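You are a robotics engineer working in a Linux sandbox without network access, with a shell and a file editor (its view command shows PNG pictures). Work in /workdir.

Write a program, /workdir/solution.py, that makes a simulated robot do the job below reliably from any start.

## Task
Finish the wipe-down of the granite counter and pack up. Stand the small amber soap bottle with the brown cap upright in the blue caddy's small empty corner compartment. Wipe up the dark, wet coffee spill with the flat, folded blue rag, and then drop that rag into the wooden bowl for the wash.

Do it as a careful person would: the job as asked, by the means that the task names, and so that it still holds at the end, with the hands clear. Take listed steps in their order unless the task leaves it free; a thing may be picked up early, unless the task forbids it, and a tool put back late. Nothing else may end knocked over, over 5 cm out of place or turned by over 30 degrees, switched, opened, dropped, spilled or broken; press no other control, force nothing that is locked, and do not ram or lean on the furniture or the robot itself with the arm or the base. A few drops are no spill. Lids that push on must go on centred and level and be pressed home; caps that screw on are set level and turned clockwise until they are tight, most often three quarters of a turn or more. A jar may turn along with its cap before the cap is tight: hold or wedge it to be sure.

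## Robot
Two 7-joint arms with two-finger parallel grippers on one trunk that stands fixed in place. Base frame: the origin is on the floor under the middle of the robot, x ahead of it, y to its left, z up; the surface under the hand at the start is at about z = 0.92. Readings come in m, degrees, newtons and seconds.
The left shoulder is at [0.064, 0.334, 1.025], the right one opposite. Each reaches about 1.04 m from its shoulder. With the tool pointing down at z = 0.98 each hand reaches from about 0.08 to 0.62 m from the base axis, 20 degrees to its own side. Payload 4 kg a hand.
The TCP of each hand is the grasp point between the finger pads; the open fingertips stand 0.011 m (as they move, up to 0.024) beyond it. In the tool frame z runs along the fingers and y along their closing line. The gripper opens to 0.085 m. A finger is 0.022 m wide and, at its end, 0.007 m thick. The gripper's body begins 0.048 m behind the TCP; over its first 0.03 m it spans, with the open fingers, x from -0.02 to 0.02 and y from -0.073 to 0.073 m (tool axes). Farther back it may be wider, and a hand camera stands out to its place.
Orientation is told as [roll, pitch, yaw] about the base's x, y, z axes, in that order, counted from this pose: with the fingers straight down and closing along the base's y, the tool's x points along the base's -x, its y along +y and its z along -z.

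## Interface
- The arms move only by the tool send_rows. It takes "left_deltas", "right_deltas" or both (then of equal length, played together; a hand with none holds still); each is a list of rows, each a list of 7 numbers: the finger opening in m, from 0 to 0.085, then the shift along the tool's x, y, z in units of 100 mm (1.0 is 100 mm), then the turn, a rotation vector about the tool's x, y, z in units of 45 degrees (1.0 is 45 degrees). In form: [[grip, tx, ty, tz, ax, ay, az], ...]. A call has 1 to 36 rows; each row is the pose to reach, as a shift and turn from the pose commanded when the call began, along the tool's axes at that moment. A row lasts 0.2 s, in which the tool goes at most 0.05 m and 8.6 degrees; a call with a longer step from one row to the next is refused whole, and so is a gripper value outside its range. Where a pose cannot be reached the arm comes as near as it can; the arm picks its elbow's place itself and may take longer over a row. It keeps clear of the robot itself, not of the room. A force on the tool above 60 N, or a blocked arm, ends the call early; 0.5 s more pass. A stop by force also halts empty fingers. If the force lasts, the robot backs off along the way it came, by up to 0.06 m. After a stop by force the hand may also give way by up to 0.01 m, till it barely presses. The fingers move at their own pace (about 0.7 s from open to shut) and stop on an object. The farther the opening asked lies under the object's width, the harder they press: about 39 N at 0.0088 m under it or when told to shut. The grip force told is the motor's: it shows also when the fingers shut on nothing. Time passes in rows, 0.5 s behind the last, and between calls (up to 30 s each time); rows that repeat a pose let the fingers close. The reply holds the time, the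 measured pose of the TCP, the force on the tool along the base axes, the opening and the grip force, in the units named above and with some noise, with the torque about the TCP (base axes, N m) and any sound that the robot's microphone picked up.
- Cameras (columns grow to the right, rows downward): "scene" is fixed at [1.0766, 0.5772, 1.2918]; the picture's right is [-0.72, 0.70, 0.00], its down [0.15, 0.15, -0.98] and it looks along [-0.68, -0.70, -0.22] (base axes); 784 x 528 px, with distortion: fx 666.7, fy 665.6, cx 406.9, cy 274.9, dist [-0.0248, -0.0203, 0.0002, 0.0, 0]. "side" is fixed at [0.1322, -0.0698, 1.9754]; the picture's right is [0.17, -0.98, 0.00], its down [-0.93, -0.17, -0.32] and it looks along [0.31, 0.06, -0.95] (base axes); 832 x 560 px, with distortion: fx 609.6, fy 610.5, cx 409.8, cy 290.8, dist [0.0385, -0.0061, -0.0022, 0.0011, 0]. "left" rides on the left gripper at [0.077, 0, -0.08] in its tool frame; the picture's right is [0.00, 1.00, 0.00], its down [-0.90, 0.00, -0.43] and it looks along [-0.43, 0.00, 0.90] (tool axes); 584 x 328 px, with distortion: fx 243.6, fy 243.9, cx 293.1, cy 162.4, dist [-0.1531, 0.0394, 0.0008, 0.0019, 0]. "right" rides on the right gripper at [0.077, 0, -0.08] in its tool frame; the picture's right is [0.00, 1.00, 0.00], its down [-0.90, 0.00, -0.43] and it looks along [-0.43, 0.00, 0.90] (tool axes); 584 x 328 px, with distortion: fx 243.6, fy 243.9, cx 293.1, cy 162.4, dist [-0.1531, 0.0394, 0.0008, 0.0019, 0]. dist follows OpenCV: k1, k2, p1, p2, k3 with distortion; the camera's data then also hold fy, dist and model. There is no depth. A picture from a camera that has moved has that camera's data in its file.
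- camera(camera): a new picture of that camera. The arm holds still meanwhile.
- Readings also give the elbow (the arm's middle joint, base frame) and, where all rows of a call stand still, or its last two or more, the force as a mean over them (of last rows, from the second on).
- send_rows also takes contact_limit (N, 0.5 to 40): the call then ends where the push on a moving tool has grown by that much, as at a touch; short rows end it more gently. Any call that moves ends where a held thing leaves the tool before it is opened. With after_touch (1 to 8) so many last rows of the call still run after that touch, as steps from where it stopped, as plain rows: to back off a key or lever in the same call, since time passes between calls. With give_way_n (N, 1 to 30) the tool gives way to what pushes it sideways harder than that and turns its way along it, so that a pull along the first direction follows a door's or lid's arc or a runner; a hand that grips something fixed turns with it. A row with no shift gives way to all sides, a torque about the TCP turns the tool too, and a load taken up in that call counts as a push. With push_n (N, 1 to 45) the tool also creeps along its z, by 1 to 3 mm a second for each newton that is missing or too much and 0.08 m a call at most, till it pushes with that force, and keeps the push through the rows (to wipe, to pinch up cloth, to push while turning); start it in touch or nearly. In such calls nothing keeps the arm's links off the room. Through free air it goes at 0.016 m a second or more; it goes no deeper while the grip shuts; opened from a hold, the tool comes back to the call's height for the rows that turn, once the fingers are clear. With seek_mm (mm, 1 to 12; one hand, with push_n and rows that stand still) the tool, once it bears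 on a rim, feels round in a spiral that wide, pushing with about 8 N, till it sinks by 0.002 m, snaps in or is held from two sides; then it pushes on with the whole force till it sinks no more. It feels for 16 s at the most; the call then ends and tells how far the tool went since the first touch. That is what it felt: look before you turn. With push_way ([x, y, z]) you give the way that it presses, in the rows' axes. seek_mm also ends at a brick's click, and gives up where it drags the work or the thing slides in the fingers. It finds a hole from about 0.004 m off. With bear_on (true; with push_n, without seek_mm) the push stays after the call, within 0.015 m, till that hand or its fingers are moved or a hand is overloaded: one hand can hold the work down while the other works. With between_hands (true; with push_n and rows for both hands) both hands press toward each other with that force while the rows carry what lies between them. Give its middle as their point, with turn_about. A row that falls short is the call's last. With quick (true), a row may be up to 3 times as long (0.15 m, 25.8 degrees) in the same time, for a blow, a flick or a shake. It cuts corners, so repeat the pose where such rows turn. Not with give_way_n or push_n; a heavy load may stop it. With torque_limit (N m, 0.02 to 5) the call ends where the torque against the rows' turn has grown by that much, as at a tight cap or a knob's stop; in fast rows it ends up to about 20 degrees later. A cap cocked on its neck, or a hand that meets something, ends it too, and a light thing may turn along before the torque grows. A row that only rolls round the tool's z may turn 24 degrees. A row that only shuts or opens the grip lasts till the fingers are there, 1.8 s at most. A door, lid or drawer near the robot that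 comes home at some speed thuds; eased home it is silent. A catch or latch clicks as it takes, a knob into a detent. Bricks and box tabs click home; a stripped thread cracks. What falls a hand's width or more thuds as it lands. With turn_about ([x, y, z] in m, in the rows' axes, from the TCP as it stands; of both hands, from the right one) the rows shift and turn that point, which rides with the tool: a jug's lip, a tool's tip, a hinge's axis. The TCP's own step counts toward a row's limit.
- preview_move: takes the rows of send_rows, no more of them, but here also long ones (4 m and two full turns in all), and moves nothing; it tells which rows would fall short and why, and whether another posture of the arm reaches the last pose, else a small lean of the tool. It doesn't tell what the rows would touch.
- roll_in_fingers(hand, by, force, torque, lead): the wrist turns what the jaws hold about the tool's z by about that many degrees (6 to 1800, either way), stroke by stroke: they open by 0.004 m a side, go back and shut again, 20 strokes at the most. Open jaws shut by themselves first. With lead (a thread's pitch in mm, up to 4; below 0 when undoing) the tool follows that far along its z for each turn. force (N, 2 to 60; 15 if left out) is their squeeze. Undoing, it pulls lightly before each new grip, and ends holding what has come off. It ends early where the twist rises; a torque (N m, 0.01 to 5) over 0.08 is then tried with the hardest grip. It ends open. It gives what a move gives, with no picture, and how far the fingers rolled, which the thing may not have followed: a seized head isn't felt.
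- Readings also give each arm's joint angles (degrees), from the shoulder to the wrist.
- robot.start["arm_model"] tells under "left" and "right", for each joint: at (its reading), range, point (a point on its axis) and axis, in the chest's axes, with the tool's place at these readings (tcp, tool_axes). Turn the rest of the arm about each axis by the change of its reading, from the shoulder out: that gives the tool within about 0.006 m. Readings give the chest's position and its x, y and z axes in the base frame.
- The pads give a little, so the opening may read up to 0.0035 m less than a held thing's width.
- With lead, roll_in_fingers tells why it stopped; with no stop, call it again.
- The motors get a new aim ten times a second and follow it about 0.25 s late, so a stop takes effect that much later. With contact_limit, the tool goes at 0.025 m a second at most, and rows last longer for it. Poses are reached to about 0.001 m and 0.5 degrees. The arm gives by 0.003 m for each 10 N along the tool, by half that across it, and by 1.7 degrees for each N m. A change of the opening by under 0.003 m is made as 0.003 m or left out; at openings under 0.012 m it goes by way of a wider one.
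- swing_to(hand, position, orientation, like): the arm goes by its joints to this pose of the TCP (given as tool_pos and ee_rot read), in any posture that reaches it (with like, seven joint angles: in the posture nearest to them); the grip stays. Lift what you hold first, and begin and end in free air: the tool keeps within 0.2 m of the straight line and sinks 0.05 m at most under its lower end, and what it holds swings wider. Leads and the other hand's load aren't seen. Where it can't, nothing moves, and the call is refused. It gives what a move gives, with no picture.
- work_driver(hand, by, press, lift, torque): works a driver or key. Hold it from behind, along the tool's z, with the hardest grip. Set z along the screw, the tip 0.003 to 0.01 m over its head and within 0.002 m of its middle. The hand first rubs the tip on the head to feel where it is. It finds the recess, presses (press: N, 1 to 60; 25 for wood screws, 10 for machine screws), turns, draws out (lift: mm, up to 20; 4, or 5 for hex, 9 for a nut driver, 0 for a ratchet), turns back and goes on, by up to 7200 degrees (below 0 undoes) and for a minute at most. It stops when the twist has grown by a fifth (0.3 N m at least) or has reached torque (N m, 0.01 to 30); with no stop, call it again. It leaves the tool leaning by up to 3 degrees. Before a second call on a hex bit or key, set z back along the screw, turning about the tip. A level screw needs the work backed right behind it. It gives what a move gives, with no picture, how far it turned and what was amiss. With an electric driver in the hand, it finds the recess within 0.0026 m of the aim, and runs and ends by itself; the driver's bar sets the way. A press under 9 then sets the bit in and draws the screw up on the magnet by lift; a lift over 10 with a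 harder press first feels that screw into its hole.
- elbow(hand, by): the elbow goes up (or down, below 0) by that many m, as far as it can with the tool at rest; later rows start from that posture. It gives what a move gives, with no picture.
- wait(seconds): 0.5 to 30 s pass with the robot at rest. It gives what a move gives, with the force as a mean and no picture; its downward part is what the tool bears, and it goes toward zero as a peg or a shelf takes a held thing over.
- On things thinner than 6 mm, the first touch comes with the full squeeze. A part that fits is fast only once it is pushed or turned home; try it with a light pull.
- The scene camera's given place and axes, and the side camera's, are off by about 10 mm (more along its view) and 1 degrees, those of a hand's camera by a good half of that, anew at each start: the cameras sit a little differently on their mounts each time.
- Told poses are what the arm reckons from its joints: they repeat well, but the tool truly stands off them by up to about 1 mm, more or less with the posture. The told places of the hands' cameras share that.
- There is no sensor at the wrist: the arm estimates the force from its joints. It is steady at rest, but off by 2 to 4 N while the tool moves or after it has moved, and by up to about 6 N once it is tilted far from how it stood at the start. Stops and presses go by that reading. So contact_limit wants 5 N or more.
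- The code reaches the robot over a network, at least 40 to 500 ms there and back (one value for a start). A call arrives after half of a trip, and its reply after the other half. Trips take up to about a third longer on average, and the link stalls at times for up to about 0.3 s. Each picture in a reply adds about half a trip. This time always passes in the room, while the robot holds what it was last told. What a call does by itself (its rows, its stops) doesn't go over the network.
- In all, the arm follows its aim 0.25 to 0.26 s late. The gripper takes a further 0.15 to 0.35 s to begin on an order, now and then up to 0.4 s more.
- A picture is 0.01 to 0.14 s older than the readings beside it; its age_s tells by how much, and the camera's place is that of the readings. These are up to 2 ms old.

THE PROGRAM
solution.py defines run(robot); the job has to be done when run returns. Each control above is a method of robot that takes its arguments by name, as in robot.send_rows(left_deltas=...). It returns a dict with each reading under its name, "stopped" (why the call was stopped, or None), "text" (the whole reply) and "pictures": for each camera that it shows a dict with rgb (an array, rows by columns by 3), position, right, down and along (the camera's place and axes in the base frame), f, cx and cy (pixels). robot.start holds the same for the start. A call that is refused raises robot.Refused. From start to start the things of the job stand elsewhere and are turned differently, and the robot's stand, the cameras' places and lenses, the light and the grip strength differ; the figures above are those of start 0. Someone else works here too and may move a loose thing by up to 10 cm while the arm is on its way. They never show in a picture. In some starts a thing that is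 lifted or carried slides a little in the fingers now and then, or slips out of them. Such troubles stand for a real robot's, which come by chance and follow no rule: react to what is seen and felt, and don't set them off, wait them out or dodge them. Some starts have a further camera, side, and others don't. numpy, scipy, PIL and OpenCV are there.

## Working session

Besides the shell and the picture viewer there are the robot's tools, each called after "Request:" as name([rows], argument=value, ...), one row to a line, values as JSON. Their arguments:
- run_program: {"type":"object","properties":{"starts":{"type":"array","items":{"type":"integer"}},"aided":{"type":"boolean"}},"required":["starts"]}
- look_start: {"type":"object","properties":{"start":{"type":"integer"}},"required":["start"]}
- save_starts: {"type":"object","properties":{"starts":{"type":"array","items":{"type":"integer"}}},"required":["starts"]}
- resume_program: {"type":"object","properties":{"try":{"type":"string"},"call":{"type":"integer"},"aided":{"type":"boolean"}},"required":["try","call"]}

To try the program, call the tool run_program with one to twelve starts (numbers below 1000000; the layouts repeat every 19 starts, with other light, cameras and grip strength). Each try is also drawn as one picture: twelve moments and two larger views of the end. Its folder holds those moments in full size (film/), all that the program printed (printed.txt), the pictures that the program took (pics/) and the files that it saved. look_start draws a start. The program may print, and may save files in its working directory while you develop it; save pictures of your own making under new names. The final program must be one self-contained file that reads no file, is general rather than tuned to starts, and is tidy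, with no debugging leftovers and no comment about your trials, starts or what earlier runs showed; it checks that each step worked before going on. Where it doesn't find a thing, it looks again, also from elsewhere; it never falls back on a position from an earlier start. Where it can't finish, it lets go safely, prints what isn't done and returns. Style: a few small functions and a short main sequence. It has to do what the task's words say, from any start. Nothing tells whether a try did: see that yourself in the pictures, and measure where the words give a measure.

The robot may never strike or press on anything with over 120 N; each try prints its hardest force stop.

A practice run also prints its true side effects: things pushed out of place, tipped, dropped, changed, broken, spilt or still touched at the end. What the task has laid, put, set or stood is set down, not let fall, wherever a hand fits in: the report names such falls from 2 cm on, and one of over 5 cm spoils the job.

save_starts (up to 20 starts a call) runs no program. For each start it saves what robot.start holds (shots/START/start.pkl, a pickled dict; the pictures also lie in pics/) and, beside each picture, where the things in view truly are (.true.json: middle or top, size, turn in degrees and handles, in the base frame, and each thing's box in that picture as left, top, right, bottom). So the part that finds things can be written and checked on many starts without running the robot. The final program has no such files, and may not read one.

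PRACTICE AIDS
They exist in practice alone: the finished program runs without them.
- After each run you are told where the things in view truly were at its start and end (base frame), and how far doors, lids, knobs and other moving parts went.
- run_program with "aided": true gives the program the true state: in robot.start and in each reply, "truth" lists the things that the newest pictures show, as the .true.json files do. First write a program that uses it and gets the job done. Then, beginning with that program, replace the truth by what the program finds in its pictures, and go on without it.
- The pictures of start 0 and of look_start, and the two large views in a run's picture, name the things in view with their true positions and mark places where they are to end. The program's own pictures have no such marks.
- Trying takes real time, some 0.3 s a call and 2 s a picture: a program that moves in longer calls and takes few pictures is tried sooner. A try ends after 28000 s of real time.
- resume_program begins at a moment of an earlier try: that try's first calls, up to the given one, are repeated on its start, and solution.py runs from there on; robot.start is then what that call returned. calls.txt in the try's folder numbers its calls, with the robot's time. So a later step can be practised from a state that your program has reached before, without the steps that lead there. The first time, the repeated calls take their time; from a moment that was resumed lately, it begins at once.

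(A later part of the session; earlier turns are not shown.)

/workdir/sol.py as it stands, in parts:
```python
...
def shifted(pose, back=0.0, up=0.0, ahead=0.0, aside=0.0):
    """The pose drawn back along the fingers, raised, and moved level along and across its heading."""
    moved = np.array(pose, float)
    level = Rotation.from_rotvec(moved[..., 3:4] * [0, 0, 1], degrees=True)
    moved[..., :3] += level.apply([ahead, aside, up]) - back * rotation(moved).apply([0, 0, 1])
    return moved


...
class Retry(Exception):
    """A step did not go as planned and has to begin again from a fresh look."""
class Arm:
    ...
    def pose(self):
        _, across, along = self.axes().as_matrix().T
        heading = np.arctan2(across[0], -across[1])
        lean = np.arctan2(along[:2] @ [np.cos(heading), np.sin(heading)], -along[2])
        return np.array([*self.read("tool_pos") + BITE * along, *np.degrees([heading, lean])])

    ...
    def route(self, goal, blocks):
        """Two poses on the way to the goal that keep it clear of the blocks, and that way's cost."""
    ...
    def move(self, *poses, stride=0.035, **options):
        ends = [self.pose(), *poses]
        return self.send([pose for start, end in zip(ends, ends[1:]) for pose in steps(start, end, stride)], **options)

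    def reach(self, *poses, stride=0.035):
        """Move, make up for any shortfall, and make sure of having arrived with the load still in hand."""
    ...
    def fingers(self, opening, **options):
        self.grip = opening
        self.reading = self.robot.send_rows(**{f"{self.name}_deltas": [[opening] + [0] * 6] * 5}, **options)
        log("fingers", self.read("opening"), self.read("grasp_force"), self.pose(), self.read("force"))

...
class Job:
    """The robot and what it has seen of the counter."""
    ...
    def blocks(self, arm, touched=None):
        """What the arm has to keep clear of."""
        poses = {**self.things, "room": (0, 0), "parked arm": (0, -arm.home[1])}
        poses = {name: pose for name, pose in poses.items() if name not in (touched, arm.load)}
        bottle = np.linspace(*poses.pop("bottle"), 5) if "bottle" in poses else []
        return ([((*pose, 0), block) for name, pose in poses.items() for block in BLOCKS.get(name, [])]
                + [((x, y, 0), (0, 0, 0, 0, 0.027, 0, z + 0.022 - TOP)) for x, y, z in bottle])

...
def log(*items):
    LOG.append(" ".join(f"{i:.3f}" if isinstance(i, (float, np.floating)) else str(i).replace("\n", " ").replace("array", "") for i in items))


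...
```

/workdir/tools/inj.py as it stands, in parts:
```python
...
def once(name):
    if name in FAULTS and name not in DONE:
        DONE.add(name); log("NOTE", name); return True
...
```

Request:
run_program(starts=[1169])

```text
start 1169: the program ran to its end; ended at 227 s after 97 calls; force stops 0; side effects: none; picture: runs/023_start1169/film.png
truly, at the start (base frame, m): soap bottle middle [0.393, -0.287, 0.99], turned -5.0 degrees; small caddy well top [0.766, -0.313, 0.924], turned 174.0 degrees; microfibre rag middle [0.502, -0.134, 0.929], its own corners [[0.495, -0.07, 0.942], [0.563, -0.096, 0.935], [0.566, -0.096, 0.931], [0.493, -0.072, 0.938]], 20% lying open; wooden bowl middle [0.376, 0.164, 0.946], turned -92.0 degrees; surface spray head middle [0.488, -0.293, 1.039], turned -66.0 degrees; flip lid middle [0.393, -0.287, 1.067], turned to -0.0 degrees (shut 0.0, open 150.0); surface spray nozzle middle [0.473, -0.261, 1.131], turned to -0.0 degrees (shut -90.0, open 0.0); cap middle [0.393, -0.287, 1.055], turned -5.0 degrees; surface spray trigger middle [0.478, -0.273, 1.103], turned to -0.0 degrees (shut 0.0, open 17.0); refill spray head middle [0.599, -0.397, 1.121], turned -176.0 degrees; surface spray bottle middle [0.49, -0.298, 1.011], turned -66.0 degrees; refill spray bottle middle [0.594, -0.397, 1.094], turned -176.0 degrees; refill spray trigger middle [0.621, -0.395, 1.167], turned to -0.0 degrees (shut 0.0, open 17.0); refill spray nozzle middle [0.634, -0.394, 1.195], turned to -0.0 degrees (shut -90.0, open 0.0); box flap middle [0.644, -0.328, 1.056], turned to -0.0 degrees (shut 0.0, open 170.0); baking soda can middle [0.6, -0.399, 0.973], turned 170.0 degrees
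truly, at the end (base frame, m): soap bottle middle [0.763, -0.311, 0.994], turned -96.0 degrees; small caddy well top [0.766, -0.313, 0.924], turned 174.0 degrees; microfibre rag middle [0.38, 0.155, 0.946], its own corners [[0.318, 0.16, 0.927], [0.341, 0.22, 0.948], [0.342, 0.221, 0.943], [0.349, 0.159, 0.927]], 15% lying open; wooden bowl middle [0.376, 0.164, 0.946], turned -92.0 degrees; refill spray head middle [0.599, -0.397, 1.121], turned -176.0 degrees; surface spray nozzle middle [0.473, -0.261, 1.131], turned to -0.0 degrees (shut -90.0, open 0.0); surface spray head middle [0.488, -0.293, 1.039], turned -66.0 degrees; surface spray trigger middle [0.478, -0.273, 1.103], turned to -0.0 degrees (shut 0.0, open 17.0); refill spray nozzle middle [0.634, -0.394, 1.195], turned to -0.0 degrees (shut -90.0, open 0.0); refill spray trigger middle [0.621, -0.395, 1.167], turned to -0.0 degrees (shut 0.0, open 17.0); refill spray bottle middle [0.594, -0.397, 1.094], turned -176.0 degrees; degreaser spray head middle [0.676, -0.408, 1.058], turned -104.0 degrees; degreaser spray nozzle middle [0.684, -0.375, 1.166], turned to -90.0 degrees (shut -90.0, open 0.0); degreaser spray trigger middle [0.681, -0.387, 1.139], turned to -0.0 degrees (shut 0.0, open 17.0); surface spray bottle middle [0.49, -0.298, 1.011], turned -66.0 degrees; box flap middle [0.644, -0.328, 1.056], turned to -0.0 degrees (shut 0.0, open 170.0)
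truly, parts that move: flip lid turns from 0 (shut) to 150 (open) degrees: -0 at the start, -0 to 0.4 on the way, -0 at the end; surface spray nozzle turns from -90 (shut) to 0 (open) degrees: -0 at the start, -0 to -0 on the way, -0 at the end; surface spray trigger turns from 0 (shut) to 17 (open) degrees: -0 at the start, -0 to -0 on the way, -0 at the end; refill spray trigger turns from 0 (shut) to 17 (open) degrees: -0 at the start, -0 to -0 on the way, -0 at the end; refill spray nozzle turns from -90 (shut) to 0 (open) degrees: -0 at the start, -0 to -0 on the way, -0 at the end; box flap turns from 0 (shut) to 170 (open) degrees: -0 at the start, -0 to -0 on the way, -0 at the end; degreaser spray nozzle turns from -90 (shut) to 0 (open) degrees: -90 at the start, -90 to -90 on the way, -90 at the end; degreaser spray trigger turns from 0 (shut) to 17 (open) degrees: -0 at the start, -0 to -0 on the way, -0 at the end
Done.
```

```bash
cd /workdir; cat >> tools/inj.py <<'EOF'
_travel = Job.travel
def _tr(self, arm, goal, worst=12):
    if arm.load == "bottle" and once("bottle slip"):
        vias, _ = arm.route(goal, self.blocks(arm))
        arm.reach(vias[0]); arm.reading = arm.robot.wait(seconds=0.7); log("NOTE", "at", arm.pose()); arm.fingers(0.06)
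        arm.reach = lambda *a, **k: None
        del arm.reach
        raise_load, arm.load = arm.load, None
        arm.move(shifted(arm.pose(), back=0.012)); arm.load = raise_load; arm.holds = lambda: False
        try:
            raise Retry("the bottle is not in the hand")
        finally:
            pass
    if "holds" in arm.__dict__:
        del arm.holds
    _travel(self, arm, goal, worst)
Job.travel = _tr
EOF
(cat sol.py tools/inj.py; echo 'FAULTS = {"bottle slip"}') > solution.py; python3 -c "import solution"
```

```text
(no output)
```

Request:
run_program(starts=[1169], aided=true)

```text
start 1169: the program ran to its end; ended at 291 s after 131 calls; force stops 0; side effects: none; picture: runs/024_start1169/film.png
truly, at the start (base frame, m): soap bottle middle [0.393, -0.287, 0.99], turned -5.0 degrees; small caddy well top [0.766, -0.313, 0.924], turned 174.0 degrees; microfibre rag middle [0.502, -0.134, 0.929], its own corners [[0.495, -0.07, 0.942], [0.563, -0.096, 0.935], [0.566, -0.096, 0.931], [0.493, -0.072, 0.938]], 20% lying open; wooden bowl middle [0.376, 0.164, 0.946], turned -92.0 degrees; surface spray head middle [0.488, -0.293, 1.039], turned -66.0 degrees; flip lid middle [0.393, -0.287, 1.067], turned to -0.0 degrees (shut 0.0, open 150.0); surface spray nozzle middle [0.473, -0.261, 1.131], turned to -0.0 degrees (shut -90.0, open 0.0); cap middle [0.393, -0.287, 1.055], turned -5.0 degrees; surface spray trigger middle [0.478, -0.273, 1.103], turned to -0.0 degrees (shut 0.0, open 17.0); refill spray head middle [0.599, -0.397, 1.121], turned -176.0 degrees; surface spray bottle middle [0.49, -0.298, 1.011], turned -66.0 degrees; refill spray bottle middle [0.594, -0.397, 1.094], turned -176.0 degrees; refill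 spray trigger middle [0.621, -0.395, 1.167], turned to -0.0 degrees (shut 0.0, open 17.0); refill spray nozzle middle [0.634, -0.394, 1.195], turned to -0.0 degrees (shut -90.0, open 0.0); box flap middle [0.644, -0.328, 1.056], turned to -0.0 degrees (shut 0.0, open 170.0); baking soda can middle [0.6, -0.399, 0.973], turned 170.0 degrees
truly, at the end (base frame, m): soap bottle middle [0.763, -0.311, 0.994], turned -53.0 degrees; small caddy well top [0.766, -0.313, 0.924], turned 174.0 degrees; microfibre rag middle [0.38, 0.156, 0.945], its own corners [[0.319, 0.16, 0.927], [0.34, 0.22, 0.948], [0.342, 0.223, 0.943], [0.347, 0.158, 0.927]], 15% lying open; wooden bowl middle [0.376, 0.164, 0.946], turned -92.0 degrees; surface spray nozzle middle [0.473, -0.261, 1.131], turned to -0.0 degrees (shut -90.0, open 0.0); refill spray head middle [0.599, -0.397, 1.121], turned -176.0 degrees; surface spray head middle [0.488, -0.293, 1.039], turned -66.0 degrees; surface spray trigger middle [0.478, -0.273, 1.103], turned to -0.0 degrees (shut 0.0, open 17.0); refill spray nozzle middle [0.634, -0.394, 1.195], turned to -0.0 degrees (shut -90.0, open 0.0); refill spray trigger middle [0.621, -0.395, 1.167], turned to -0.0 degrees (shut 0.0, open 17.0); refill spray bottle middle [0.594, -0.397, 1.094], turned -176.0 degrees; degreaser spray head middle [0.676, -0.408, 1.058], turned -104.0 degrees; degreaser spray nozzle middle [0.684, -0.375, 1.166], turned to -90.0 degrees (shut -90.0, open 0.0); degreaser spray trigger middle [0.681, -0.387, 1.139], turned to -0.0 degrees (shut 0.0, open 17.0); surface spray bottle middle [0.49, -0.298, 1.011], turned -66.0 degrees; box flap middle [0.644, -0.328, 1.056], turned to -0.0 degrees (shut 0.0, open 170.0)
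truly, parts that move: flip lid turns from 0 (shut) to 150 (open) degrees: -0 at the start, -0 to 0.7 on the way, -0 at the end; surface spray nozzle turns from -90 (shut) to 0 (open) degrees: -0 at the start, -0 to -0 on the way, -0 at the end; surface spray trigger turns from 0 (shut) to 17 (open) degrees: -0 at the start, -0 to -0 on the way, -0 at the end; refill spray trigger turns from 0 (shut) to 17 (open) degrees: -0 at the start, -0 to -0 on the way, -0 at the end; refill spray nozzle turns from -90 (shut) to 0 (open) degrees: -0 at the start, -0 to -0 on the way, -0 at the end; box flap turns from 0 (shut) to 170 (open) degrees: -0 at the start, -0 to -0 on the way, -0 at the end; degreaser spray nozzle turns from -90 (shut) to 0 (open) degrees: -90 at the start, -90 to -90 on the way, -90 at the end; degreaser spray trigger turns from 0 (shut) to 17 (open) degrees: -0 at the start, -0 to -0 on the way, -0 at the end
Trouble: the bottle is not in the hand
Done.
```

```bash
cd /workdir; cp tools/final_v6.py solution.py; python3 tools/rep.py 24; grep -A6 '^NOTE at' runs/024_start1169/log.txt | cut -c1-220
```

```text
== 024_start1169 Trouble: the bottle is not in the hand | Done.
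  [(1.2,[[-60,73],[-63,73]]),(0.68,[[45,48],[-51,48]])] T0 q0.44 q0.94 grip0.0329/26.1 
  NOTE bottle slip T0 
  NOTE at [ 0.383 -0.127  1.086 50.022 47.601] 
  TROUBLE the bottle is not in the hand T0 [p10 bottle .382,-.134,.99] [(1.08,[[-102,68],[-57,68]]),(0.64,[[6,48],[-54,48]])] T0 q0.44 q0.91 grip0.0347/27.2 T0 [p20 bottle .765,-.311,1.1 tilt2] hover(0,0,-7|4,-5)q1.2 touch@1.068 T0 [p24 bottle .763,-.311,.994] [(0.44,[[-42,10],[-75,10],[-105,10]]),(0.39,[[27,0],[105,0],[105,0]])] T0 touch@0.941 grip0.0152/26.7 before:432 T0 touch@0.949 T0 cells:0 T0 T0 [p45 rag .38,.156,.945]
NOTE at [ 0.383 -0.127  1.086 50.022 47.601]
fingers 0.0601 0.1 [ 0.383 -0.127  1.086 50.522 47.601] [ 1.   0.8 -1.9]
sent right [ 0.377 -0.134  1.094 50.522 47.601] -> [ 0.378 -0.135  1.095 50.522 47.701] F [ 0.3  0.9 -2.3] op 0.0601 [ 20.7 -17.7  11.4 129.4 -45.1  38.6  70.5] 82.300 None 
TROUBLE the bottle is not in the hand
route right [ 0.365 -0.42   1.335 10.    42.   ] cost 0.182 clear 0.000 [[ 0.382 -0.356  1.379 27.98  65.519]  [ 0.375 -0.397  1.351 20.436 61.143]]
sent right [ 0.365 -0.42   1.335 10.    42.   ] -> [ 0.363 -0.42   1.335  9.666 42.2  ] F [-0.9  0.9  0.3] op 0.0601 [ -5.8 -21.   22.   80.6 -17.1  84.6  34.9] 90.300 None 
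picture 10 scene [('soap bottle', [0.382, -0.134, 0.99], 0), ('microfibre rag', [0.502, -0.134, 0.929], None), ('wooden bowl', [0.376, 0.164, 0.946], 0)]
```

```bash
cd /workdir; cmp solution.py tools/final_v6.py && echo same
```

```text
same
```

Request:
run_program(starts=[1341,1589,1857,2124,2486,2867,3267,5000,7607,19013,95002,380001])

```text
start 1341: the program ran to its end; ended at 221 s after 97 calls; force stops 0; side effects: none; picture: runs/025_start1341/film.png
truly, at the start (base frame, m): soap bottle middle [0.383, -0.198, 0.99], turned 161.0 degrees; small caddy well top [0.766, -0.213, 0.924], turned 174.0 degrees; microfibre rag middle [0.502, -0.034, 0.929], its own corners [[0.495, 0.03, 0.942], [0.564, 0.004, 0.935], [0.566, 0.004, 0.931], [0.493, 0.028, 0.938]], 20% lying open; wooden bowl middle [0.531, 0.23, 0.946], turned 95.0 degrees; flip lid middle [0.383, -0.198, 1.067], turned to -0.0 degrees (shut 0.0, open 150.0); cap middle [0.383, -0.198, 1.055], turned 161.0 degrees; surface spray head middle [0.488, -0.193, 1.039], turned -66.0 degrees; surface spray nozzle middle [0.473, -0.161, 1.131], turned to -0.0 degrees (shut -90.0, open 0.0); surface spray trigger middle [0.478, -0.173, 1.103], turned to -0.0 degrees (shut 0.0, open 17.0); surface spray bottle middle [0.49, -0.198, 1.011], turned -66.0 degrees; refill spray head middle [0.599, -0.297, 1.121], turned -176.0 degrees; refill spray bottle middle [0.594, -0.297, 1.094], turned -176.0 degrees; refill spray trigger middle [0.621, -0.295, 1.167], turned to -0.0 degrees (shut 0.0, open 17.0); refill spray nozzle middle [0.634, -0.294, 1.195], turned to -0.0 degrees (shut -90.0, open 0.0); box flap middle [0.644, -0.228, 1.056], turned to -0.0 degrees (shut 0.0,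 open 170.0); baking soda can middle [0.6, -0.299, 0.973], turned 170.0 degrees
truly, at the end (base frame, m): soap bottle middle [0.764, -0.213, 0.994], turned 59.0 degrees; small caddy well top [0.766, -0.213, 0.924], turned 174.0 degrees; microfibre rag middle [0.523, 0.232, 0.944], its own corners [[0.584, 0.257, 0.929], [0.588, 0.195, 0.949], [0.587, 0.194, 0.943], [0.572, 0.263, 0.927]], 15% lying open; wooden bowl middle [0.531, 0.23, 0.946], turned 95.0 degrees; refill spray head middle [0.599, -0.297, 1.121], turned -176.0 degrees; refill spray nozzle middle [0.634, -0.294, 1.195], turned to -0.0 degrees (shut -90.0, open 0.0); refill spray trigger middle [0.621, -0.295, 1.167], turned to -0.0 degrees (shut 0.0, open 17.0); surface spray head middle [0.488, -0.193, 1.039], turned -66.0 degrees; surface spray nozzle middle [0.473, -0.161, 1.131], turned to -0.0 degrees (shut -90.0, open 0.0); surface spray trigger middle [0.478, -0.173, 1.103], turned to -0.0 degrees (shut 0.0, open 17.0); refill spray bottle middle [0.594, -0.297, 1.094], turned -176.0 degrees; degreaser spray head middle [0.676, -0.308, 1.058], turned -104.0 degrees; degreaser spray nozzle middle [0.684, -0.275, 1.166], turned to -90.0 degrees (shut -90.0, open 0.0); degreaser spray trigger middle [0.681, -0.287, 1.139], turned to -0.0 degrees (shut 0.0, open 17.0); surface spray bottle middle [0.49, -0.198, 1.011], turned -66.0 degrees; mirror plate middle [0.325, 0.56, 0.924], turned 180.0 degrees
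truly, parts that move: flip lid turns from 0 (shut) to 150 (open) degrees: -0 at the start, -0 to 0.1 on the way, -0 at the end; surface spray nozzle turns from -90 (shut) to 0 (open) degrees: -0 at the start, -0 to -0 on the way, -0 at the end; surface spray trigger turns from 0 (shut) to 17 (open) degrees: -0 at the start, -0 to -0 on the way, -0 at the end; refill spray trigger turns from 0 (shut) to 17 (open) degrees: -0 at the start, -0 to -0 on the way, -0 at the end; refill spray nozzle turns from -90 (shut) to 0 (open) degrees: -0 at the start, -0 to -0 on the way, -0 at the end; box flap turns from 0 (shut) to 170 (open) degrees: -0 at the start, -0 to -0 on the way, -0 at the end; degreaser spray nozzle turns from -90 (shut) to 0 (open) degrees: -90 at the start, -90 to -90 on the way, -90 at the end; degreaser spray trigger turns from 0 (shut) to 17 (open) degrees: -0 at the start, -0 to -0 on the way, -0 at the end
Done.

start 1589: the program ran to its end; ended at 229 s after 98 calls; force stops 0; side effects: none; picture: runs/025_start1589/film.png
truly, at the start (base frame, m): soap bottle middle [0.696, 0.068, 0.99], turned 156.0 degrees; small caddy well top [0.534, 0.213, 0.924], turned -6.0 degrees; microfibre rag middle [0.798, 0.034, 0.929], its own corners [[0.805, -0.03, 0.942], [0.736, -0.004, 0.935], [0.734, -0.004, 0.931], [0.807, -0.028, 0.938]], 20% lying open; wooden bowl middle [0.73, -0.189, 0.946], turned 16.0 degrees; window spray nozzle middle [0.496, 0.314, 1.166], turned to -0.0 degrees (shut -90.0, open 0.0); window spray trigger middle [0.511, 0.315, 1.137], turned to -0.0 degrees (shut 0.0, open 17.0); window spray head middle [0.54, 0.317, 1.061], turned 4.0 degrees; microfibre rag middle [0.453, -0.232, 0.927],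 its own corners [[0.521, -0.201, 0.933], [0.512, -0.174, 0.929], [0.519, -0.174, 0.923], [0.517, -0.188, 0.935]], 26% lying open; used dryer sheet middle [0.485, 0.061, 0.925], its own corners [[0.453, -0.053, 0.933], [0.544, -0.035, 0.92], [0.506, 0.143, 0.955], [0.525, 0.133, 0.932]], 62% lying open; degreaser spray nozzle middle [0.616, 0.275, 1.166], turned to -90.0 degrees (shut -90.0, open 0.0); window spray bottle middle [0.548, 0.318, 1.032], turned 4.0 degrees; degreaser spray trigger middle [0.619, 0.287, 1.139], turned to -0.0 degrees (shut 0.0, open 17.0); degreaser spray head middle [0.624, 0.308, 1.058], turned 76.0 degrees; box flap middle [0.656, 0.228, 1.056], turned to -0.0 degrees (shut 0.0, open 170.0); cleaning caddy middle [0.621, 0.257, 1.002], turned -6.0 degrees; refill spray nozzle middle [0.666, 0.294, 1.195], turned to -0.0 degrees (shut -90.0, open 0.0)
truly, at the end (base frame, m): soap bottle middle [0.53, 0.212, 0.994], turned 118.0 degrees; small caddy well top [0.534, 0.213, 0.924], turned -6.0 degrees; microfibre rag middle [0.733, -0.195, 0.945], its own corners [[0.669, -0.209, 0.928], [0.675, -0.147, 0.947], [0.682, -0.141, 0.938], [0.698, -0.201, 0.927]], 15% lying open; wooden bowl middle [0.73, -0.189, 0.946], turned 16.0 degrees; window spray nozzle middle [0.495, 0.314, 1.166], turned to -0.0 degrees (shut -90.0, open 0.0); window spray trigger middle [0.511, 0.315, 1.137], turned to -0.0 degrees (shut 0.0, open 17.0); window spray head middle [0.54, 0.317, 1.061], turned 4.0 degrees; degreaser spray nozzle middle [0.616, 0.275, 1.166], turned to -90.0 degrees (shut -90.0, open 0.0); degreaser spray head middle [0.624, 0.308, 1.058], turned 76.0 degrees; degreaser spray trigger middle [0.619, 0.287, 1.139], turned to -0.0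 degrees (shut 0.0, open 17.0); refill spray nozzle middle [0.666, 0.294, 1.195], turned to -0.0 degrees (shut -90.0, open 0.0); flip lid middle [0.531, 0.212, 1.071], turned to -0.0 degrees (shut 0.0, open 150.0); refill spray trigger middle [0.678, 0.295, 1.167], turned to -0.0 degrees (shut 0.0, open 17.0); cap middle [0.531, 0.212, 1.059], turned 118.0 degrees; window spray bottle middle [0.548, 0.318, 1.032], turned 4.0 degrees; refill spray head middle [0.701, 0.296, 1.121], turned 4.0 degrees
truly, parts that move: window spray nozzle turns from -90 (shut) to 0 (open) degrees: -0 at the start, -0 to -0 on the way, -0 at the end; window spray trigger turns from 0 (shut) to 17 (open) degrees: -0 at the start, -0 to -0 on the way, -0 at the end; degreaser spray nozzle turns from -90 (shut) to 0 (open) degrees: -90 at the start, -90 to -90 on the way, -90 at the end; degreaser spray trigger turns from 0 (shut) to 17 (open) degrees: -0 at the start, -0 to -0 on the way, -0 at the end; box flap turns from 0 (shut) to 170 (open) degrees: -0 at the start, -0 to -0 on the way, -0 at the end; refill spray nozzle turns from -90 (shut) to 0 (open) degrees: -0 at the start, -0 to -0 on the way, -0 at the end; refill spray trigger turns from 0 (shut) to 17 (open) degrees: -0 at the start, -0 to -0 on the way, -0 at the end; flip lid turns from 0 (shut) to 150 (open) degrees: -0 at the start, -0 to -0 on the way, -0 at the end
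Done.

start 1857: the program ran to its end; ended at 239 s after 98 calls; force stops 0; side effects: none; picture: runs/025_start1857/film.png
truly, at the start (base frame, m): soap bottle middle [0.665, -0.091, 0.99], turned -162.0 degrees; small caddy well top [0.766, -0.313, 0.924], turned 174.0 degrees; microfibre rag middle [0.502, -0.134, 0.929], its own corners [[0.495, -0.07, 0.942], [0.563, -0.096, 0.935], [0.566, -0.096, 0.931], [0.493, -0.072, 0.938]], 20% lying open; wooden bowl middle [0.616, 0.218, 0.946], turned -96.0 degrees; surface spray nozzle middle [0.473, -0.261, 1.131], turned to -0.0 degrees (shut -90.0, open 0.0); surface spray trigger middle [0.478, -0.273, 1.103], turned to -0.0 degrees (shut 0.0, open 17.0); surface spray head middle [0.488, -0.293, 1.039], turned -66.0 degrees; surface spray bottle middle [0.49, -0.298, 1.011], turned -66.0 degrees; refill spray head middle [0.599, -0.397, 1.121], turned -176.0 degrees; refill spray trigger middle [0.621, -0.395, 1.167], turned to -0.0 degrees (shut 0.0, open 17.0); refill spray bottle middle [0.594, -0.397, 1.094], turned -176.0 degrees; refill spray nozzle middle [0.634, -0.394, 1.195], turned to -0.0 degrees (shut -90.0, open 0.0); box flap middle [0.644, -0.328, 1.056], turned to -0.0 degrees (shut 0.0, open 170.0); degreaser spray nozzle middle [0.684, -0.375, 1.166], turned to -90.0 degrees (shut -90.0, open 0.0); degreaser spray trigger middle [0.681, -0.387, 1.139], turned to -0.0 degrees (shut 0.0, open 17.0); degreaser spray head middle [0.676, -0.408, 1.058], turned -104.0 degrees
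truly, at the end (base frame, m): soap bottle middle [0.765, -0.297, 0.994], turned 129.0 degrees; small caddy well top [0.766, -0.313, 0.924], turned 174.0 degrees; microfibre rag middle [0.613, 0.212, 0.952], its own corners [[0.594, 0.264, 0.943], [0.662, 0.237, 0.933], [0.66, 0.225, 0.935], [0.589, 0.257, 0.946]], 12% lying open; wooden bowl middle [0.616, 0.218, 0.946], turned -96.0 degrees; refill spray head middle [0.599, -0.397, 1.121], turned -176.0 degrees; surface spray nozzle middle [0.473, -0.261, 1.131], turned to -0.0 degrees (shut -90.0, open 0.0); surface spray head middle [0.488, -0.293, 1.039], turned -66.0 degrees; surface spray trigger middle [0.478, -0.273, 1.103], turned to -0.0 degrees (shut 0.0, open 17.0); refill spray nozzle middle [0.634, -0.394, 1.195], turned to -0.0 degrees (shut -90.0, open 0.0); refill spray trigger middle [0.621, -0.395, 1.167], turned to -0.0 degrees (shut 0.0, open 17.0); refill spray bottle middle [0.594, -0.397, 1.094], turned -176.0 degrees; degreaser spray head middle [0.676, -0.408, 1.058], turned -104.0 degrees; degreaser spray nozzle middle [0.684, -0.375, 1.166], turned to -90.0 degrees (shut -90.0, open 0.0); degreaser spray trigger middle [0.681, -0.387, 1.139], turned to -0.0 degrees (shut 0.0, open 17.0); surface spray bottle middle [0.49, -0.298, 1.011], turned -66.0 degrees; box flap middle [0.644, -0.328, 1.056], turned to -0.0 degrees (shut 0.0, open 170.0)
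truly, parts that move: surface spray nozzle turns from -90 (shut) to 0 (open) degrees: -0 at the start, -0 to -0 on the way, -0 at the end; surface spray trigger turns from 0 (shut) to 17 (open) degrees: -0 at the start, -0 to -0 on the way, -0 at the end; refill spray trigger turns from 0 (shut) to 17 (open) degrees: -0 at the start, -0 to -0 on the way, -0 at the end; refill spray nozzle turns from -90 (shut) to 0 (open) degrees: -0 at the start, -0 to -0 on the way, -0 at the end; box flap turns from 0 (shut) to 170 (open) degrees: -0 at the start, -0 to -0 on the way, -0 at the end; degreaser spray nozzle turns from -90 (shut) to 0 (open) degrees: -90 at the start, -90 to -90 on the way, -90 at the end; degreaser spray trigger turns from 0 (shut) to 17 (open) degrees: -0 at the start, -0 to -0 on the way, -0 at the end; flip lid turns from 0 (shut) to 150 (open) degrees: -0 at the start, -0 to 1.8 on the way, -0 at the end
Done.

start 2124: the program ran to its end; ended at 375 s after 153 calls; force stops 0; side effects: none; picture: runs/025_start2124/film.png
truly, at the start (base frame, m): soap bottle middle [0.379, -0.27, 0.99], turned -66.0 degrees; small caddy well top [0.766, -0.313, 0.924], turned 174.0 degrees; microfibre rag middle [0.502, -0.134, 0.929], its own corners [[0.495, -0.07, 0.942], [0.563, -0.096, 0.935], [0.566, -0.096, 0.931], [0.493, -0.072, 0.938]], 20% lying open; wooden bowl middle [0.493, 0.126, 0.946], turned -60.0 degrees; flip lid middle [0.379, -0.27, 1.067], turned to -0.0 degrees (shut 0.0, open 150.0); cap middle [0.379, -0.27, 1.055], turned -66.0 degrees; surface spray nozzle middle [0.473, -0.261, 1.131], turned to -0.0 degrees (shut -90.0, open 0.0); surface spray trigger middle [0.478, -0.273, 1.103], turned to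 -0.0 degrees (shut 0.0, open 17.0); surface spray head middle [0.488, -0.293, 1.039], turned -66.0 degrees; surface spray bottle middle [0.49, -0.298, 1.011], turned -66.0 degrees; refill spray head middle [0.599, -0.397, 1.121], turned -176.0 degrees; refill spray bottle middle [0.594, -0.397, 1.094], turned -176.0 degrees; refill spray trigger middle [0.621, -0.395, 1.167], turned to -0.0 degrees (shut 0.0, open 17.0); refill spray nozzle middle [0.634, -0.394, 1.195], turned to -0.0 degrees (shut -90.0, open 0.0); box flap middle [0.644, -0.328, 1.056], turned to -0.0 degrees (shut 0.0, open 170.0); baking soda can middle [0.6, -0.399, 0.973], turned 170.0 degrees
truly, at the end (base frame, m): soap bottle middle [0.763, -0.313, 0.994], turned -165.0 degrees; small caddy well top [0.766, -0.313, 0.924], turned 174.0 degrees; microfibre rag middle [0.495, 0.119, 0.944], its own corners [[0.459, 0.165, 0.927], [0.513, 0.191, 0.954], [0.509, 0.193, 0.949], [0.471, 0.15, 0.927]], 15% lying open; wooden bowl middle [0.493, 0.126, 0.946], turned -60.0 degrees; surface spray nozzle middle [0.473, -0.261, 1.131], turned to -0.0 degrees (shut -90.0, open 0.0); refill spray head middle [0.599, -0.397, 1.121], turned -176.0 degrees; surface spray head middle [0.488, -0.293, 1.039], turned -66.0 degrees; surface spray trigger middle [0.478, -0.273, 1.103], turned to -0.0 degrees (shut 0.0, open 17.0); refill spray nozzle middle [0.634, -0.394, 1.195], turned to -0.0 degrees (shut -90.0, open 0.0); refill spray trigger middle [0.621, -0.395, 1.167], turned to -0.0 degrees (shut 0.0, open 17.0); refill spray bottle middle [0.594, -0.397, 1.094], turned -176.0 degrees; degreaser spray head middle [0.676, -0.408, 1.058], turned -104.0 degrees; degreaser spray nozzle middle [0.684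, -0.375, 1.166], turned to -90.0 degrees (shut -90.0, open 0.0); degreaser spray trigger middle [0.681, -0.387, 1.139], turned to -0.0 degrees (shut 0.0, open 17.0); surface spray bottle middle [0.49, -0.298, 1.011], turned -66.0 degrees; box flap middle [0.644, -0.328, 1.056], turned to -0.0 degrees (shut 0.0, open 170.0)
truly, parts that move: flip lid turns from 0 (shut) to 150 (open) degrees: -0 at the start, -0 to 0.1 on the way, -0 at the end; surface spray nozzle turns from -90 (shut) to 0 (open) degrees: -0 at the start, -0 to -0 on the way, -0 at the end; surface spray trigger turns from 0 (shut) to 17 (open) degrees: -0 at the start, -0 to -0 on the way, -0 at the end; refill spray trigger turns from 0 (shut) to 17 (open) degrees: -0 at the start, -0 to -0 on the way, -0 at the end; refill spray nozzle turns from -90 (shut) to 0 (open) degrees: -0 at the start, -0 to -0 on the way, -0 at the end; box flap turns from 0 (shut) to 170 (open) degrees: -0 at the start, -0 to -0 on the way, -0 at the end; degreaser spray nozzle turns from -90 (shut) to 0 (open) degrees: -90 at the start, -90 to -90 on the way, -90 at the end; degreaser spray trigger turns from 0 (shut) to 17 (open) degrees: -0 at the start, -0 to -0 on the way, -0 at the end
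Trouble: the bottle is not in the hand
Trouble: the bottle is not in the hand
Done.

start 2486: the program ran to its end; ended at 275 s after 99 calls; force stops 0; side effects: none; picture: runs/025_start2486/film.png
truly, at the start (base frame, m): soap bottle middle [0.703, 0.059, 0.99], turned -68.0 degrees; small caddy well top [0.534, 0.213, 0.924], turned -6.0 degrees; microfibre rag middle [0.798, 0.034, 0.929], its own corners [[0.805, -0.03, 0.942], [0.736, -0.004, 0.935], [0.734, -0.004, 0.931], [0.807, -0.028, 0.938]], 20% lying open; wooden bowl middle [0.949, -0.264, 0.946], turned 135.0 degrees; window spray nozzle middle [0.496, 0.314, 1.166], turned to -0.0 degrees (shut -90.0, open 0.0); window spray trigger middle [0.511, 0.315, 1.137], turned to -0.0 degrees (shut 0.0, open 17.0); window spray head middle [0.54, 0.317, 1.061], turned 4.0 degrees; microfibre rag middle [0.453, -0.232, 0.927], its own corners [[0.521, -0.201, 0.933], [0.512, -0.174, 0.929], [0.519, -0.174, 0.923], [0.517, -0.188, 0.935]], 26% lying open; degreaser spray nozzle middle [0.616, 0.275, 1.166], turned to -90.0 degrees (shut -90.0, open 0.0); used dryer sheet middle [0.485, 0.061, 0.925], its own corners [[0.453, -0.053, 0.933], [0.544, -0.035, 0.92], [0.506, 0.143, 0.955], [0.525, 0.133, 0.932]], 62% lying open; degreaser spray trigger middle [0.619, 0.287, 1.139], turned to -0.0 degrees (shut 0.0, open 17.0); degreaser spray head middle [0.624, 0.308, 1.058], turned 76.0 degrees; window spray bottle middle [0.548, 0.318, 1.032], turned 4.0 degrees; refill spray nozzle middle [0.666, 0.294, 1.195], turned to -0.0 degrees (shut -90.0, open 0.0); box flap middle [0.656, 0.228, 1.056], turned to -0.0 degrees (shut 0.0, open 170.0); refill spray trigger middle [0.678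, 0.295, 1.167], turned to -0.0 degrees (shut 0.0, open 17.0)
truly, at the end (base frame, m): soap bottle middle [0.531, 0.214, 0.994], turned -103.0 degrees; small caddy well top [0.534, 0.213, 0.924], turned -6.0 degrees; microfibre rag middle [0.951, -0.263, 0.943], its own corners [[0.927, -0.322, 0.927], [0.878, -0.281, 0.953], [0.877, -0.275, 0.945], [0.935, -0.297, 0.927]], 16% lying open; wooden bowl middle [0.949, -0.264, 0.946], turned 135.0 degrees; window spray nozzle middle [0.495, 0.314, 1.166], turned to -0.0 degrees (shut -90.0, open 0.0); window spray trigger middle [0.511, 0.315, 1.137], turned to -0.0 degrees (shut 0.0, open 17.0); window spray head middle [0.54, 0.317, 1.061], turned 4.0 degrees; degreaser spray nozzle middle [0.616, 0.275, 1.166], turned to -90.0 degrees (shut -90.0, open 0.0); degreaser spray head middle [0.624, 0.308, 1.058], turned 76.0 degrees; degreaser spray trigger middle [0.619, 0.287, 1.139], turned to -0.0 degrees (shut 0.0, open 17.0); refill spray nozzle middle [0.666, 0.294, 1.195], turned to -0.0 degrees (shut -90.0, open 0.0); flip lid middle [0.53, 0.214, 1.071], turned to -0.0 degrees (shut 0.0, open 150.0); refill spray trigger middle [0.678, 0.295, 1.167], turned to -0.0 degrees (shut 0.0, open 17.0); cap middle [0.531, 0.214, 1.059], turned -103.0 degrees; window spray bottle middle [0.548, 0.318, 1.032], turned 4.0 degrees; refill spray head middle [0.701, 0.296, 1.121], turned 4.0 degrees
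truly, parts that move: window spray nozzle turns from -90 (shut) to 0 (open) degrees: -0 at the start, -0 to -0 on the way, -0 at the end; window spray trigger turns from 0 (shut) to 17 (open) degrees: -0 at the start, -0 to -0 on the way, -0 at the end; degreaser spray nozzle turns from -90 (shut) to 0 (open) degrees: -90 at the start, -90 to -90 on the way, -90 at the end; degreaser spray trigger turns from 0 (shut) to 17 (open) degrees: -0 at the start, -0 to -0 on the way, -0 at the end; refill spray nozzle turns from -90 (shut) to 0 (open) degrees: -0 at the start, -0 to -0 on the way, -0 at the end; box flap turns from 0 (shut) to 170 (open) degrees: -0 at the start, -0 to -0 on the way, -0 at the end; refill spray trigger turns from 0 (shut) to 17 (open) degrees: -0 at the start, -0 to -0 on the way, -0 at the end; flip lid turns from 0 (shut) to 150 (open) degrees: -0 at the start, -0 to 0.6 on the way, -0 at the end
Done.

start 2867: the program ran to its end; ended at 223 s after 97 calls; force stops 0; side effects: none; picture: runs/025_start2867/film.png
truly, at the start (base frame, m): soap bottle middle [0.671, 0.0, 0.99], turned -53.0 degrees; small caddy well top [0.766, -0.213, 0.924], turned 174.0 degrees; microfibre rag middle [0.502, -0.034, 0.929], its own corners [[0.495, 0.03, 0.942], [0.564, 0.004, 0.935], [0.566, 0.004, 0.931], [0.493, 0.028, 0.938]], 20% lying open; wooden bowl middle [0.483, 0.247, 0.946], turned -176.0 degrees; surface spray nozzle middle [0.473, -0.161, 1.131], turned to -0.0 degrees (shut -90.0, open 0.0); surface spray trigger middle [0.478, -0.173, 1.103], turned to -0.0 degrees (shut 0.0, open 17.0); surface spray head middle [0.488, -0.193, 1.039], turned -66.0 degrees; surface spray bottle middle [0.49, -0.198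, 1.011], turned -66.0 degrees; refill spray head middle [0.599, -0.297, 1.121], turned -176.0 degrees; refill spray bottle middle [0.594, -0.297, 1.094], turned -176.0 degrees; refill spray trigger middle [0.621, -0.295, 1.167], turned to -0.0 degrees (shut 0.0, open 17.0); box flap middle [0.644, -0.228, 1.056], turned to -0.0 degrees (shut 0.0, open 170.0); refill spray nozzle middle [0.634, -0.294, 1.195], turned to -0.0 degrees (shut -90.0, open 0.0); dusting mitt middle [0.646, -0.187, 0.971]; flip lid middle [0.671, 0.0, 1.067], turned to -0.0 degrees (shut 0.0, open 150.0); eraser box middle [0.644, -0.228, 0.989], turned 174.0 degrees
truly, at the end (base frame, m): soap bottle middle [0.767, -0.207, 0.994], turned -110.0 degrees; small caddy well top [0.766, -0.213, 0.924], turned 174.0 degrees; microfibre rag middle [0.477, 0.247, 0.944], its own corners [[0.539, 0.269, 0.931], [0.542, 0.208, 0.955], [0.54, 0.207, 0.95], [0.528, 0.275, 0.927]], 15% lying open; wooden bowl middle [0.483, 0.247, 0.946], turned -176.0 degrees; refill spray head middle [0.599, -0.297, 1.121], turned -176.0 degrees; refill spray nozzle middle [0.634, -0.294, 1.195], turned to -0.0 degrees (shut -90.0, open 0.0); refill spray trigger middle [0.621, -0.295, 1.167], turned to -0.0 degrees (shut 0.0, open 17.0); surface spray head middle [0.488, -0.193, 1.039], turned -66.0 degrees; surface spray nozzle middle [0.473, -0.161, 1.131], turned to -0.0 degrees (shut -90.0, open 0.0); surface spray trigger middle [0.478, -0.173, 1.103], turned to -0.0 degrees (shut 0.0, open 17.0); refill spray bottle middle [0.594, -0.297, 1.094], turned -176.0 degrees; degreaser spray head middle [0.676, -0.308, 1.058], turned -104.0 degrees; degreaser spray nozzle middle [0.684, -0.275, 1.166], turned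 to -90.0 degrees (shut -90.0, open 0.0); degreaser spray trigger middle [0.681, -0.287, 1.139], turned to -0.0 degrees (shut 0.0, open 17.0); surface spray bottle middle [0.49, -0.198, 1.011], turned -66.0 degrees; mirror plate middle [0.325, 0.56, 0.924], turned 180.0 degrees
truly, parts that move: surface spray nozzle turns from -90 (shut) to 0 (open) degrees: -0 at the start, -0 to -0 on the way, -0 at the end; surface spray trigger turns from 0 (shut) to 17 (open) degrees: -0 at the start, -0 to -0 on the way, -0 at the end; refill spray trigger turns from 0 (shut) to 17 (open) degrees: -0 at the start, -0 to -0 on the way, -0 at the end; box flap turns from 0 (shut) to 170 (open) degrees: -0 at the start, -0 to -0 on the way, -0 at the end; refill spray nozzle turns from -90 (shut) to 0 (open) degrees: -0 at the start, -0 to -0 on the way, -0 at the end; flip lid turns from 0 (shut) to 150 (open) degrees: -0 at the start, -0 to 0.1 on the way, -0 at the end; degreaser spray nozzle turns from -90 (shut) to 0 (open) degrees: -90 at the start, -90 to -90 on the way, -90 at the end; degreaser spray trigger turns from 0 (shut) to 17 (open) degrees: -0 at the start, -0 to -0 on the way, -0 at the end
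Done.

start 3267: the program ran to its end; ended at 214 s after 97 calls; force stops 0; side effects: none; picture: runs/025_start3267/film.png
truly, at the start (base frame, m): soap bottle middle [0.636, -0.009, 0.99], turned -35.0 degrees; small caddy well top [0.766, -0.213, 0.924], turned 174.0 degrees; microfibre rag middle [0.502, -0.034, 0.929], its own corners [[0.495, 0.03, 0.942], [0.564, 0.004, 0.935], [0.566, 0.004, 0.931], [0.493, 0.028, 0.938]], 20% lying open; wooden bowl middle [0.638, 0.178, 0.946], turned -97.0 degrees; surface spray nozzle middle [0.473, -0.161, 1.131], turned to -0.0 degrees (shut -90.0, open 0.0); surface spray trigger middle [0.478, -0.173, 1.103], turned to -0.0 degrees (shut 0.0, open 17.0); surface spray head middle [0.488, -0.193, 1.039], turned -66.0 degrees; surface spray bottle middle [0.49, -0.198, 1.011], turned -66.0 degrees; refill spray head middle [0.599, -0.297, 1.121], turned -176.0 degrees; refill spray trigger middle [0.621, -0.295, 1.167], turned to -0.0 degrees (shut 0.0, open 17.0); refill spray nozzle middle [0.634, -0.294, 1.195], turned to -0.0 degrees (shut -90.0, open 0.0); refill spray bottle middle [0.594, -0.297, 1.094], turned -176.0 degrees; flip lid middle [0.636, -0.009, 1.067], turned to -0.0 degrees (shut 0.0, open 150.0); box flap middle [0.644, -0.228, 1.056], turned to -0.0 degrees (shut 0.0, open 170.0); cap middle [0.636, -0.009, 1.055], turned -35.0 degrees; degreaser spray nozzle middle [0.684, -0.275, 1.166], turned to -90.0 degrees (shut -90.0, open 0.0)
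truly, at the end (base frame, m): soap bottle middle [0.764, -0.203, 0.994], turned -84.0 degrees; small caddy well top [0.766, -0.213, 0.924], turned 174.0 degrees; microfibre rag middle [0.629, 0.183, 0.945], its own corners [[0.694, 0.2, 0.929], [0.691, 0.138, 0.948], [0.689, 0.14, 0.939], [0.682, 0.209, 0.927]], 15% lying open; wooden bowl middle [0.638, 0.178, 0.946], turned -97.0 degrees; refill spray head middle [0.599, -0.297, 1.121], turned -176.0 degrees; refill spray nozzle middle [0.634, -0.294, 1.195], turned to -0.0 degrees (shut -90.0, open 0.0); refill spray trigger middle [0.621, -0.295, 1.167], turned to -0.0 degrees (shut 0.0, open 17.0); surface spray head middle [0.488, -0.193, 1.039], turned -66.0 degrees; surface spray nozzle middle [0.473, -0.161, 1.131], turned to -0.0 degrees (shut -90.0, open 0.0); surface spray trigger middle [0.478, -0.173, 1.103], turned to -0.0 degrees (shut 0.0, open 17.0); refill spray bottle middle [0.594, -0.297, 1.094], turned -176.0 degrees; degreaser spray head middle [0.676, -0.308, 1.058], turned -104.0 degrees; degreaser spray nozzle middle [0.684, -0.275, 1.166], turned to -90.0 degrees (shut -90.0, open 0.0); degreaser spray trigger middle [0.681, -0.287, 1.139], turned to -0.0 degrees (shut 0.0, open 17.0); surface spray bottle middle [0.49, -0.198, 1.011], turned -66.0 degrees; mirror plate middle [0.325, 0.56, 0.924], turned 180.0 degrees
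truly, parts that move: surface spray nozzle turns from -90 (shut) to 0 (open) degrees: -0 at the start, -0 to -0 on the way, -0 at the end; surface spray trigger turns from 0 (shut) to 17 (open) degrees: -0 at the start, -0 to -0 on the way, -0 at the end; refill spray trigger turns from 0 (shut) to 17 (open) degrees: -0 at the start, -0 to -0 on the way, -0 at the end; refill spray nozzle turns from -90 (shut) to 0 (open) degrees: -0 at the start, -0 to -0 on the way, -0 at the end; flip lid turns from 0 (shut) to 150 (open) degrees: -0 at the start, -0 to 0.6 on the way, -0 at the end; box flap turns from 0 (shut) to 170 (open) degrees: -0 at the start, -0 to -0 on the way, -0 at the end; degreaser spray nozzle turns from -90 (shut) to 0 (open) degrees: -90 at the start, -90 to -90 on the way, -90 at the end; degreaser spray trigger turns from 0 (shut) to 17 (open) degrees: -0 at the start, -0 to -0 on the way, -0 at the end
Done.

start 5000: the program ran to its end; ended at 290 s after 129 calls; force stops 0; side effects: none; picture: runs/025_start5000/film.png
truly, at the start (base frame, m): soap bottle middle [0.938, 0.164, 0.99], turned -9.0 degrees; small caddy well top [0.534, 0.213, 0.924], turned -6.0 degrees; microfibre rag middle [0.798, 0.034, 0.929], its own corners [[0.805, -0.03, 0.942], [0.736, -0.004, 0.935], [0.734, -0.004, 0.931], [0.807, -0.028, 0.938]], 20% lying open; wooden bowl middle [0.894, -0.234, 0.946], turned -36.0 degrees; window spray nozzle middle [0.496, 0.314, 1.166], turned to -0.0 degrees (shut -90.0, open 0.0); window spray trigger middle [0.511, 0.315, 1.137], turned to -0.0 degrees (shut 0.0, open 17.0); window spray head middle [0.54, 0.317, 1.061], turned 4.0 degrees; microfibre rag middle [0.453, -0.232, 0.927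], its own corners [[0.521, -0.201, 0.933], [0.512, -0.174, 0.929], [0.519, -0.174, 0.923], [0.517, -0.188, 0.935]], 26% lying open; degreaser spray nozzle middle [0.616, 0.275, 1.166], turned to -90.0 degrees (shut -90.0, open 0.0); degreaser spray trigger middle [0.619, 0.287, 1.139], turned to -0.0 degrees (shut 0.0, open 17.0); window spray bottle middle [0.548, 0.318, 1.032], turned 4.0 degrees; used dryer sheet middle [0.485, 0.061, 0.925], its own corners [[0.453, -0.053, 0.933], [0.544, -0.035, 0.92], [0.506, 0.143, 0.955], [0.525, 0.133, 0.932]], 62% lying open; degreaser spray head middle [0.624, 0.308, 1.058], turned 76.0 degrees; refill spray nozzle middle [0.666, 0.294, 1.195], turned to -0.0 degrees (shut -90.0, open 0.0); box flap middle [0.656, 0.228, 1.056], turned to -0.0 degrees (shut 0.0, open 170.0); refill spray trigger middle [0.678, 0.295, 1.167], turned to -0.0 degrees (shut 0.0, open 17.0)
truly, at the end (base frame, m): soap bottle middle [0.533, 0.208, 0.994], turned -10.0 degrees; small caddy well top [0.534, 0.213, 0.924], turned -6.0 degrees; microfibre rag middle [0.889, -0.231, 0.942], its own corners [[0.847, -0.284, 0.959], [0.821, -0.231, 0.953], [0.822, -0.226, 0.948], [0.861, -0.287, 0.943]], 16% lying open; wooden bowl middle [0.894, -0.234, 0.946], turned -36.0 degrees; window spray nozzle middle [0.496, 0.314, 1.166], turned to -0.0 degrees (shut -90.0, open 0.0); window spray trigger middle [0.511, 0.315, 1.137], turned to -0.0 degrees (shut 0.0, open 17.0); window spray head middle [0.54, 0.317, 1.061], turned 4.0 degrees; degreaser spray nozzle middle [0.616, 0.275, 1.166], turned to -90.0 degrees (shut -90.0, open 0.0); degreaser spray head middle [0.624, 0.308, 1.058], turned 76.0 degrees; degreaser spray trigger middle [0.619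, 0.287, 1.139], turned to -0.0 degrees (shut 0.0, open 17.0); refill spray nozzle middle [0.666, 0.294, 1.195], turned to -0.0 degrees (shut -90.0, open 0.0); refill spray trigger middle [0.678, 0.295, 1.167], turned to -0.0 degrees (shut 0.0, open 17.0); flip lid middle [0.533, 0.208, 1.071], turned to -0.0 degrees (shut 0.0, open 150.0); cap middle [0.533, 0.208, 1.059], turned -10.0 degrees; window spray bottle middle [0.548, 0.318, 1.032], turned 4.0 degrees; refill spray head middle [0.701, 0.296, 1.121], turned 4.0 degrees
truly, parts that move: window spray nozzle turns from -90 (shut) to 0 (open) degrees: -0 at the start, -0 to -0 on the way, -0 at the end; window spray trigger turns from 0 (shut) to 17 (open) degrees: -0 at the start, -0 to -0 on the way, -0 at the end; degreaser spray nozzle turns from -90 (shut) to 0 (open) degrees: -90 at the start, -90 to -90 on the way, -90 at the end; degreaser spray trigger turns from 0 (shut) to 17 (open) degrees: -0 at the start, -0 to -0 on the way, -0 at the end; refill spray nozzle turns from -90 (shut) to 0 (open) degrees: -0 at the start, -0 to -0 on the way, -0 at the end; box flap turns from 0 (shut) to 170 (open) degrees: -0 at the start, -0 to -0 on the way, -0 at the end; refill spray trigger turns from 0 (shut) to 17 (open) degrees: -0 at the start, -0 to -0 on the way, -0 at the end; surface spray nozzle turns from -90 (shut) to 0 (open) degrees: -0 at the start, -0 to -0 on the way, -0 at the end
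Trouble: no clear way
Done.

start 7607: the program ran to its end; ended at 301 s after 129 calls; force stops 0; side effects: none; picture: runs/025_start7607/film.png
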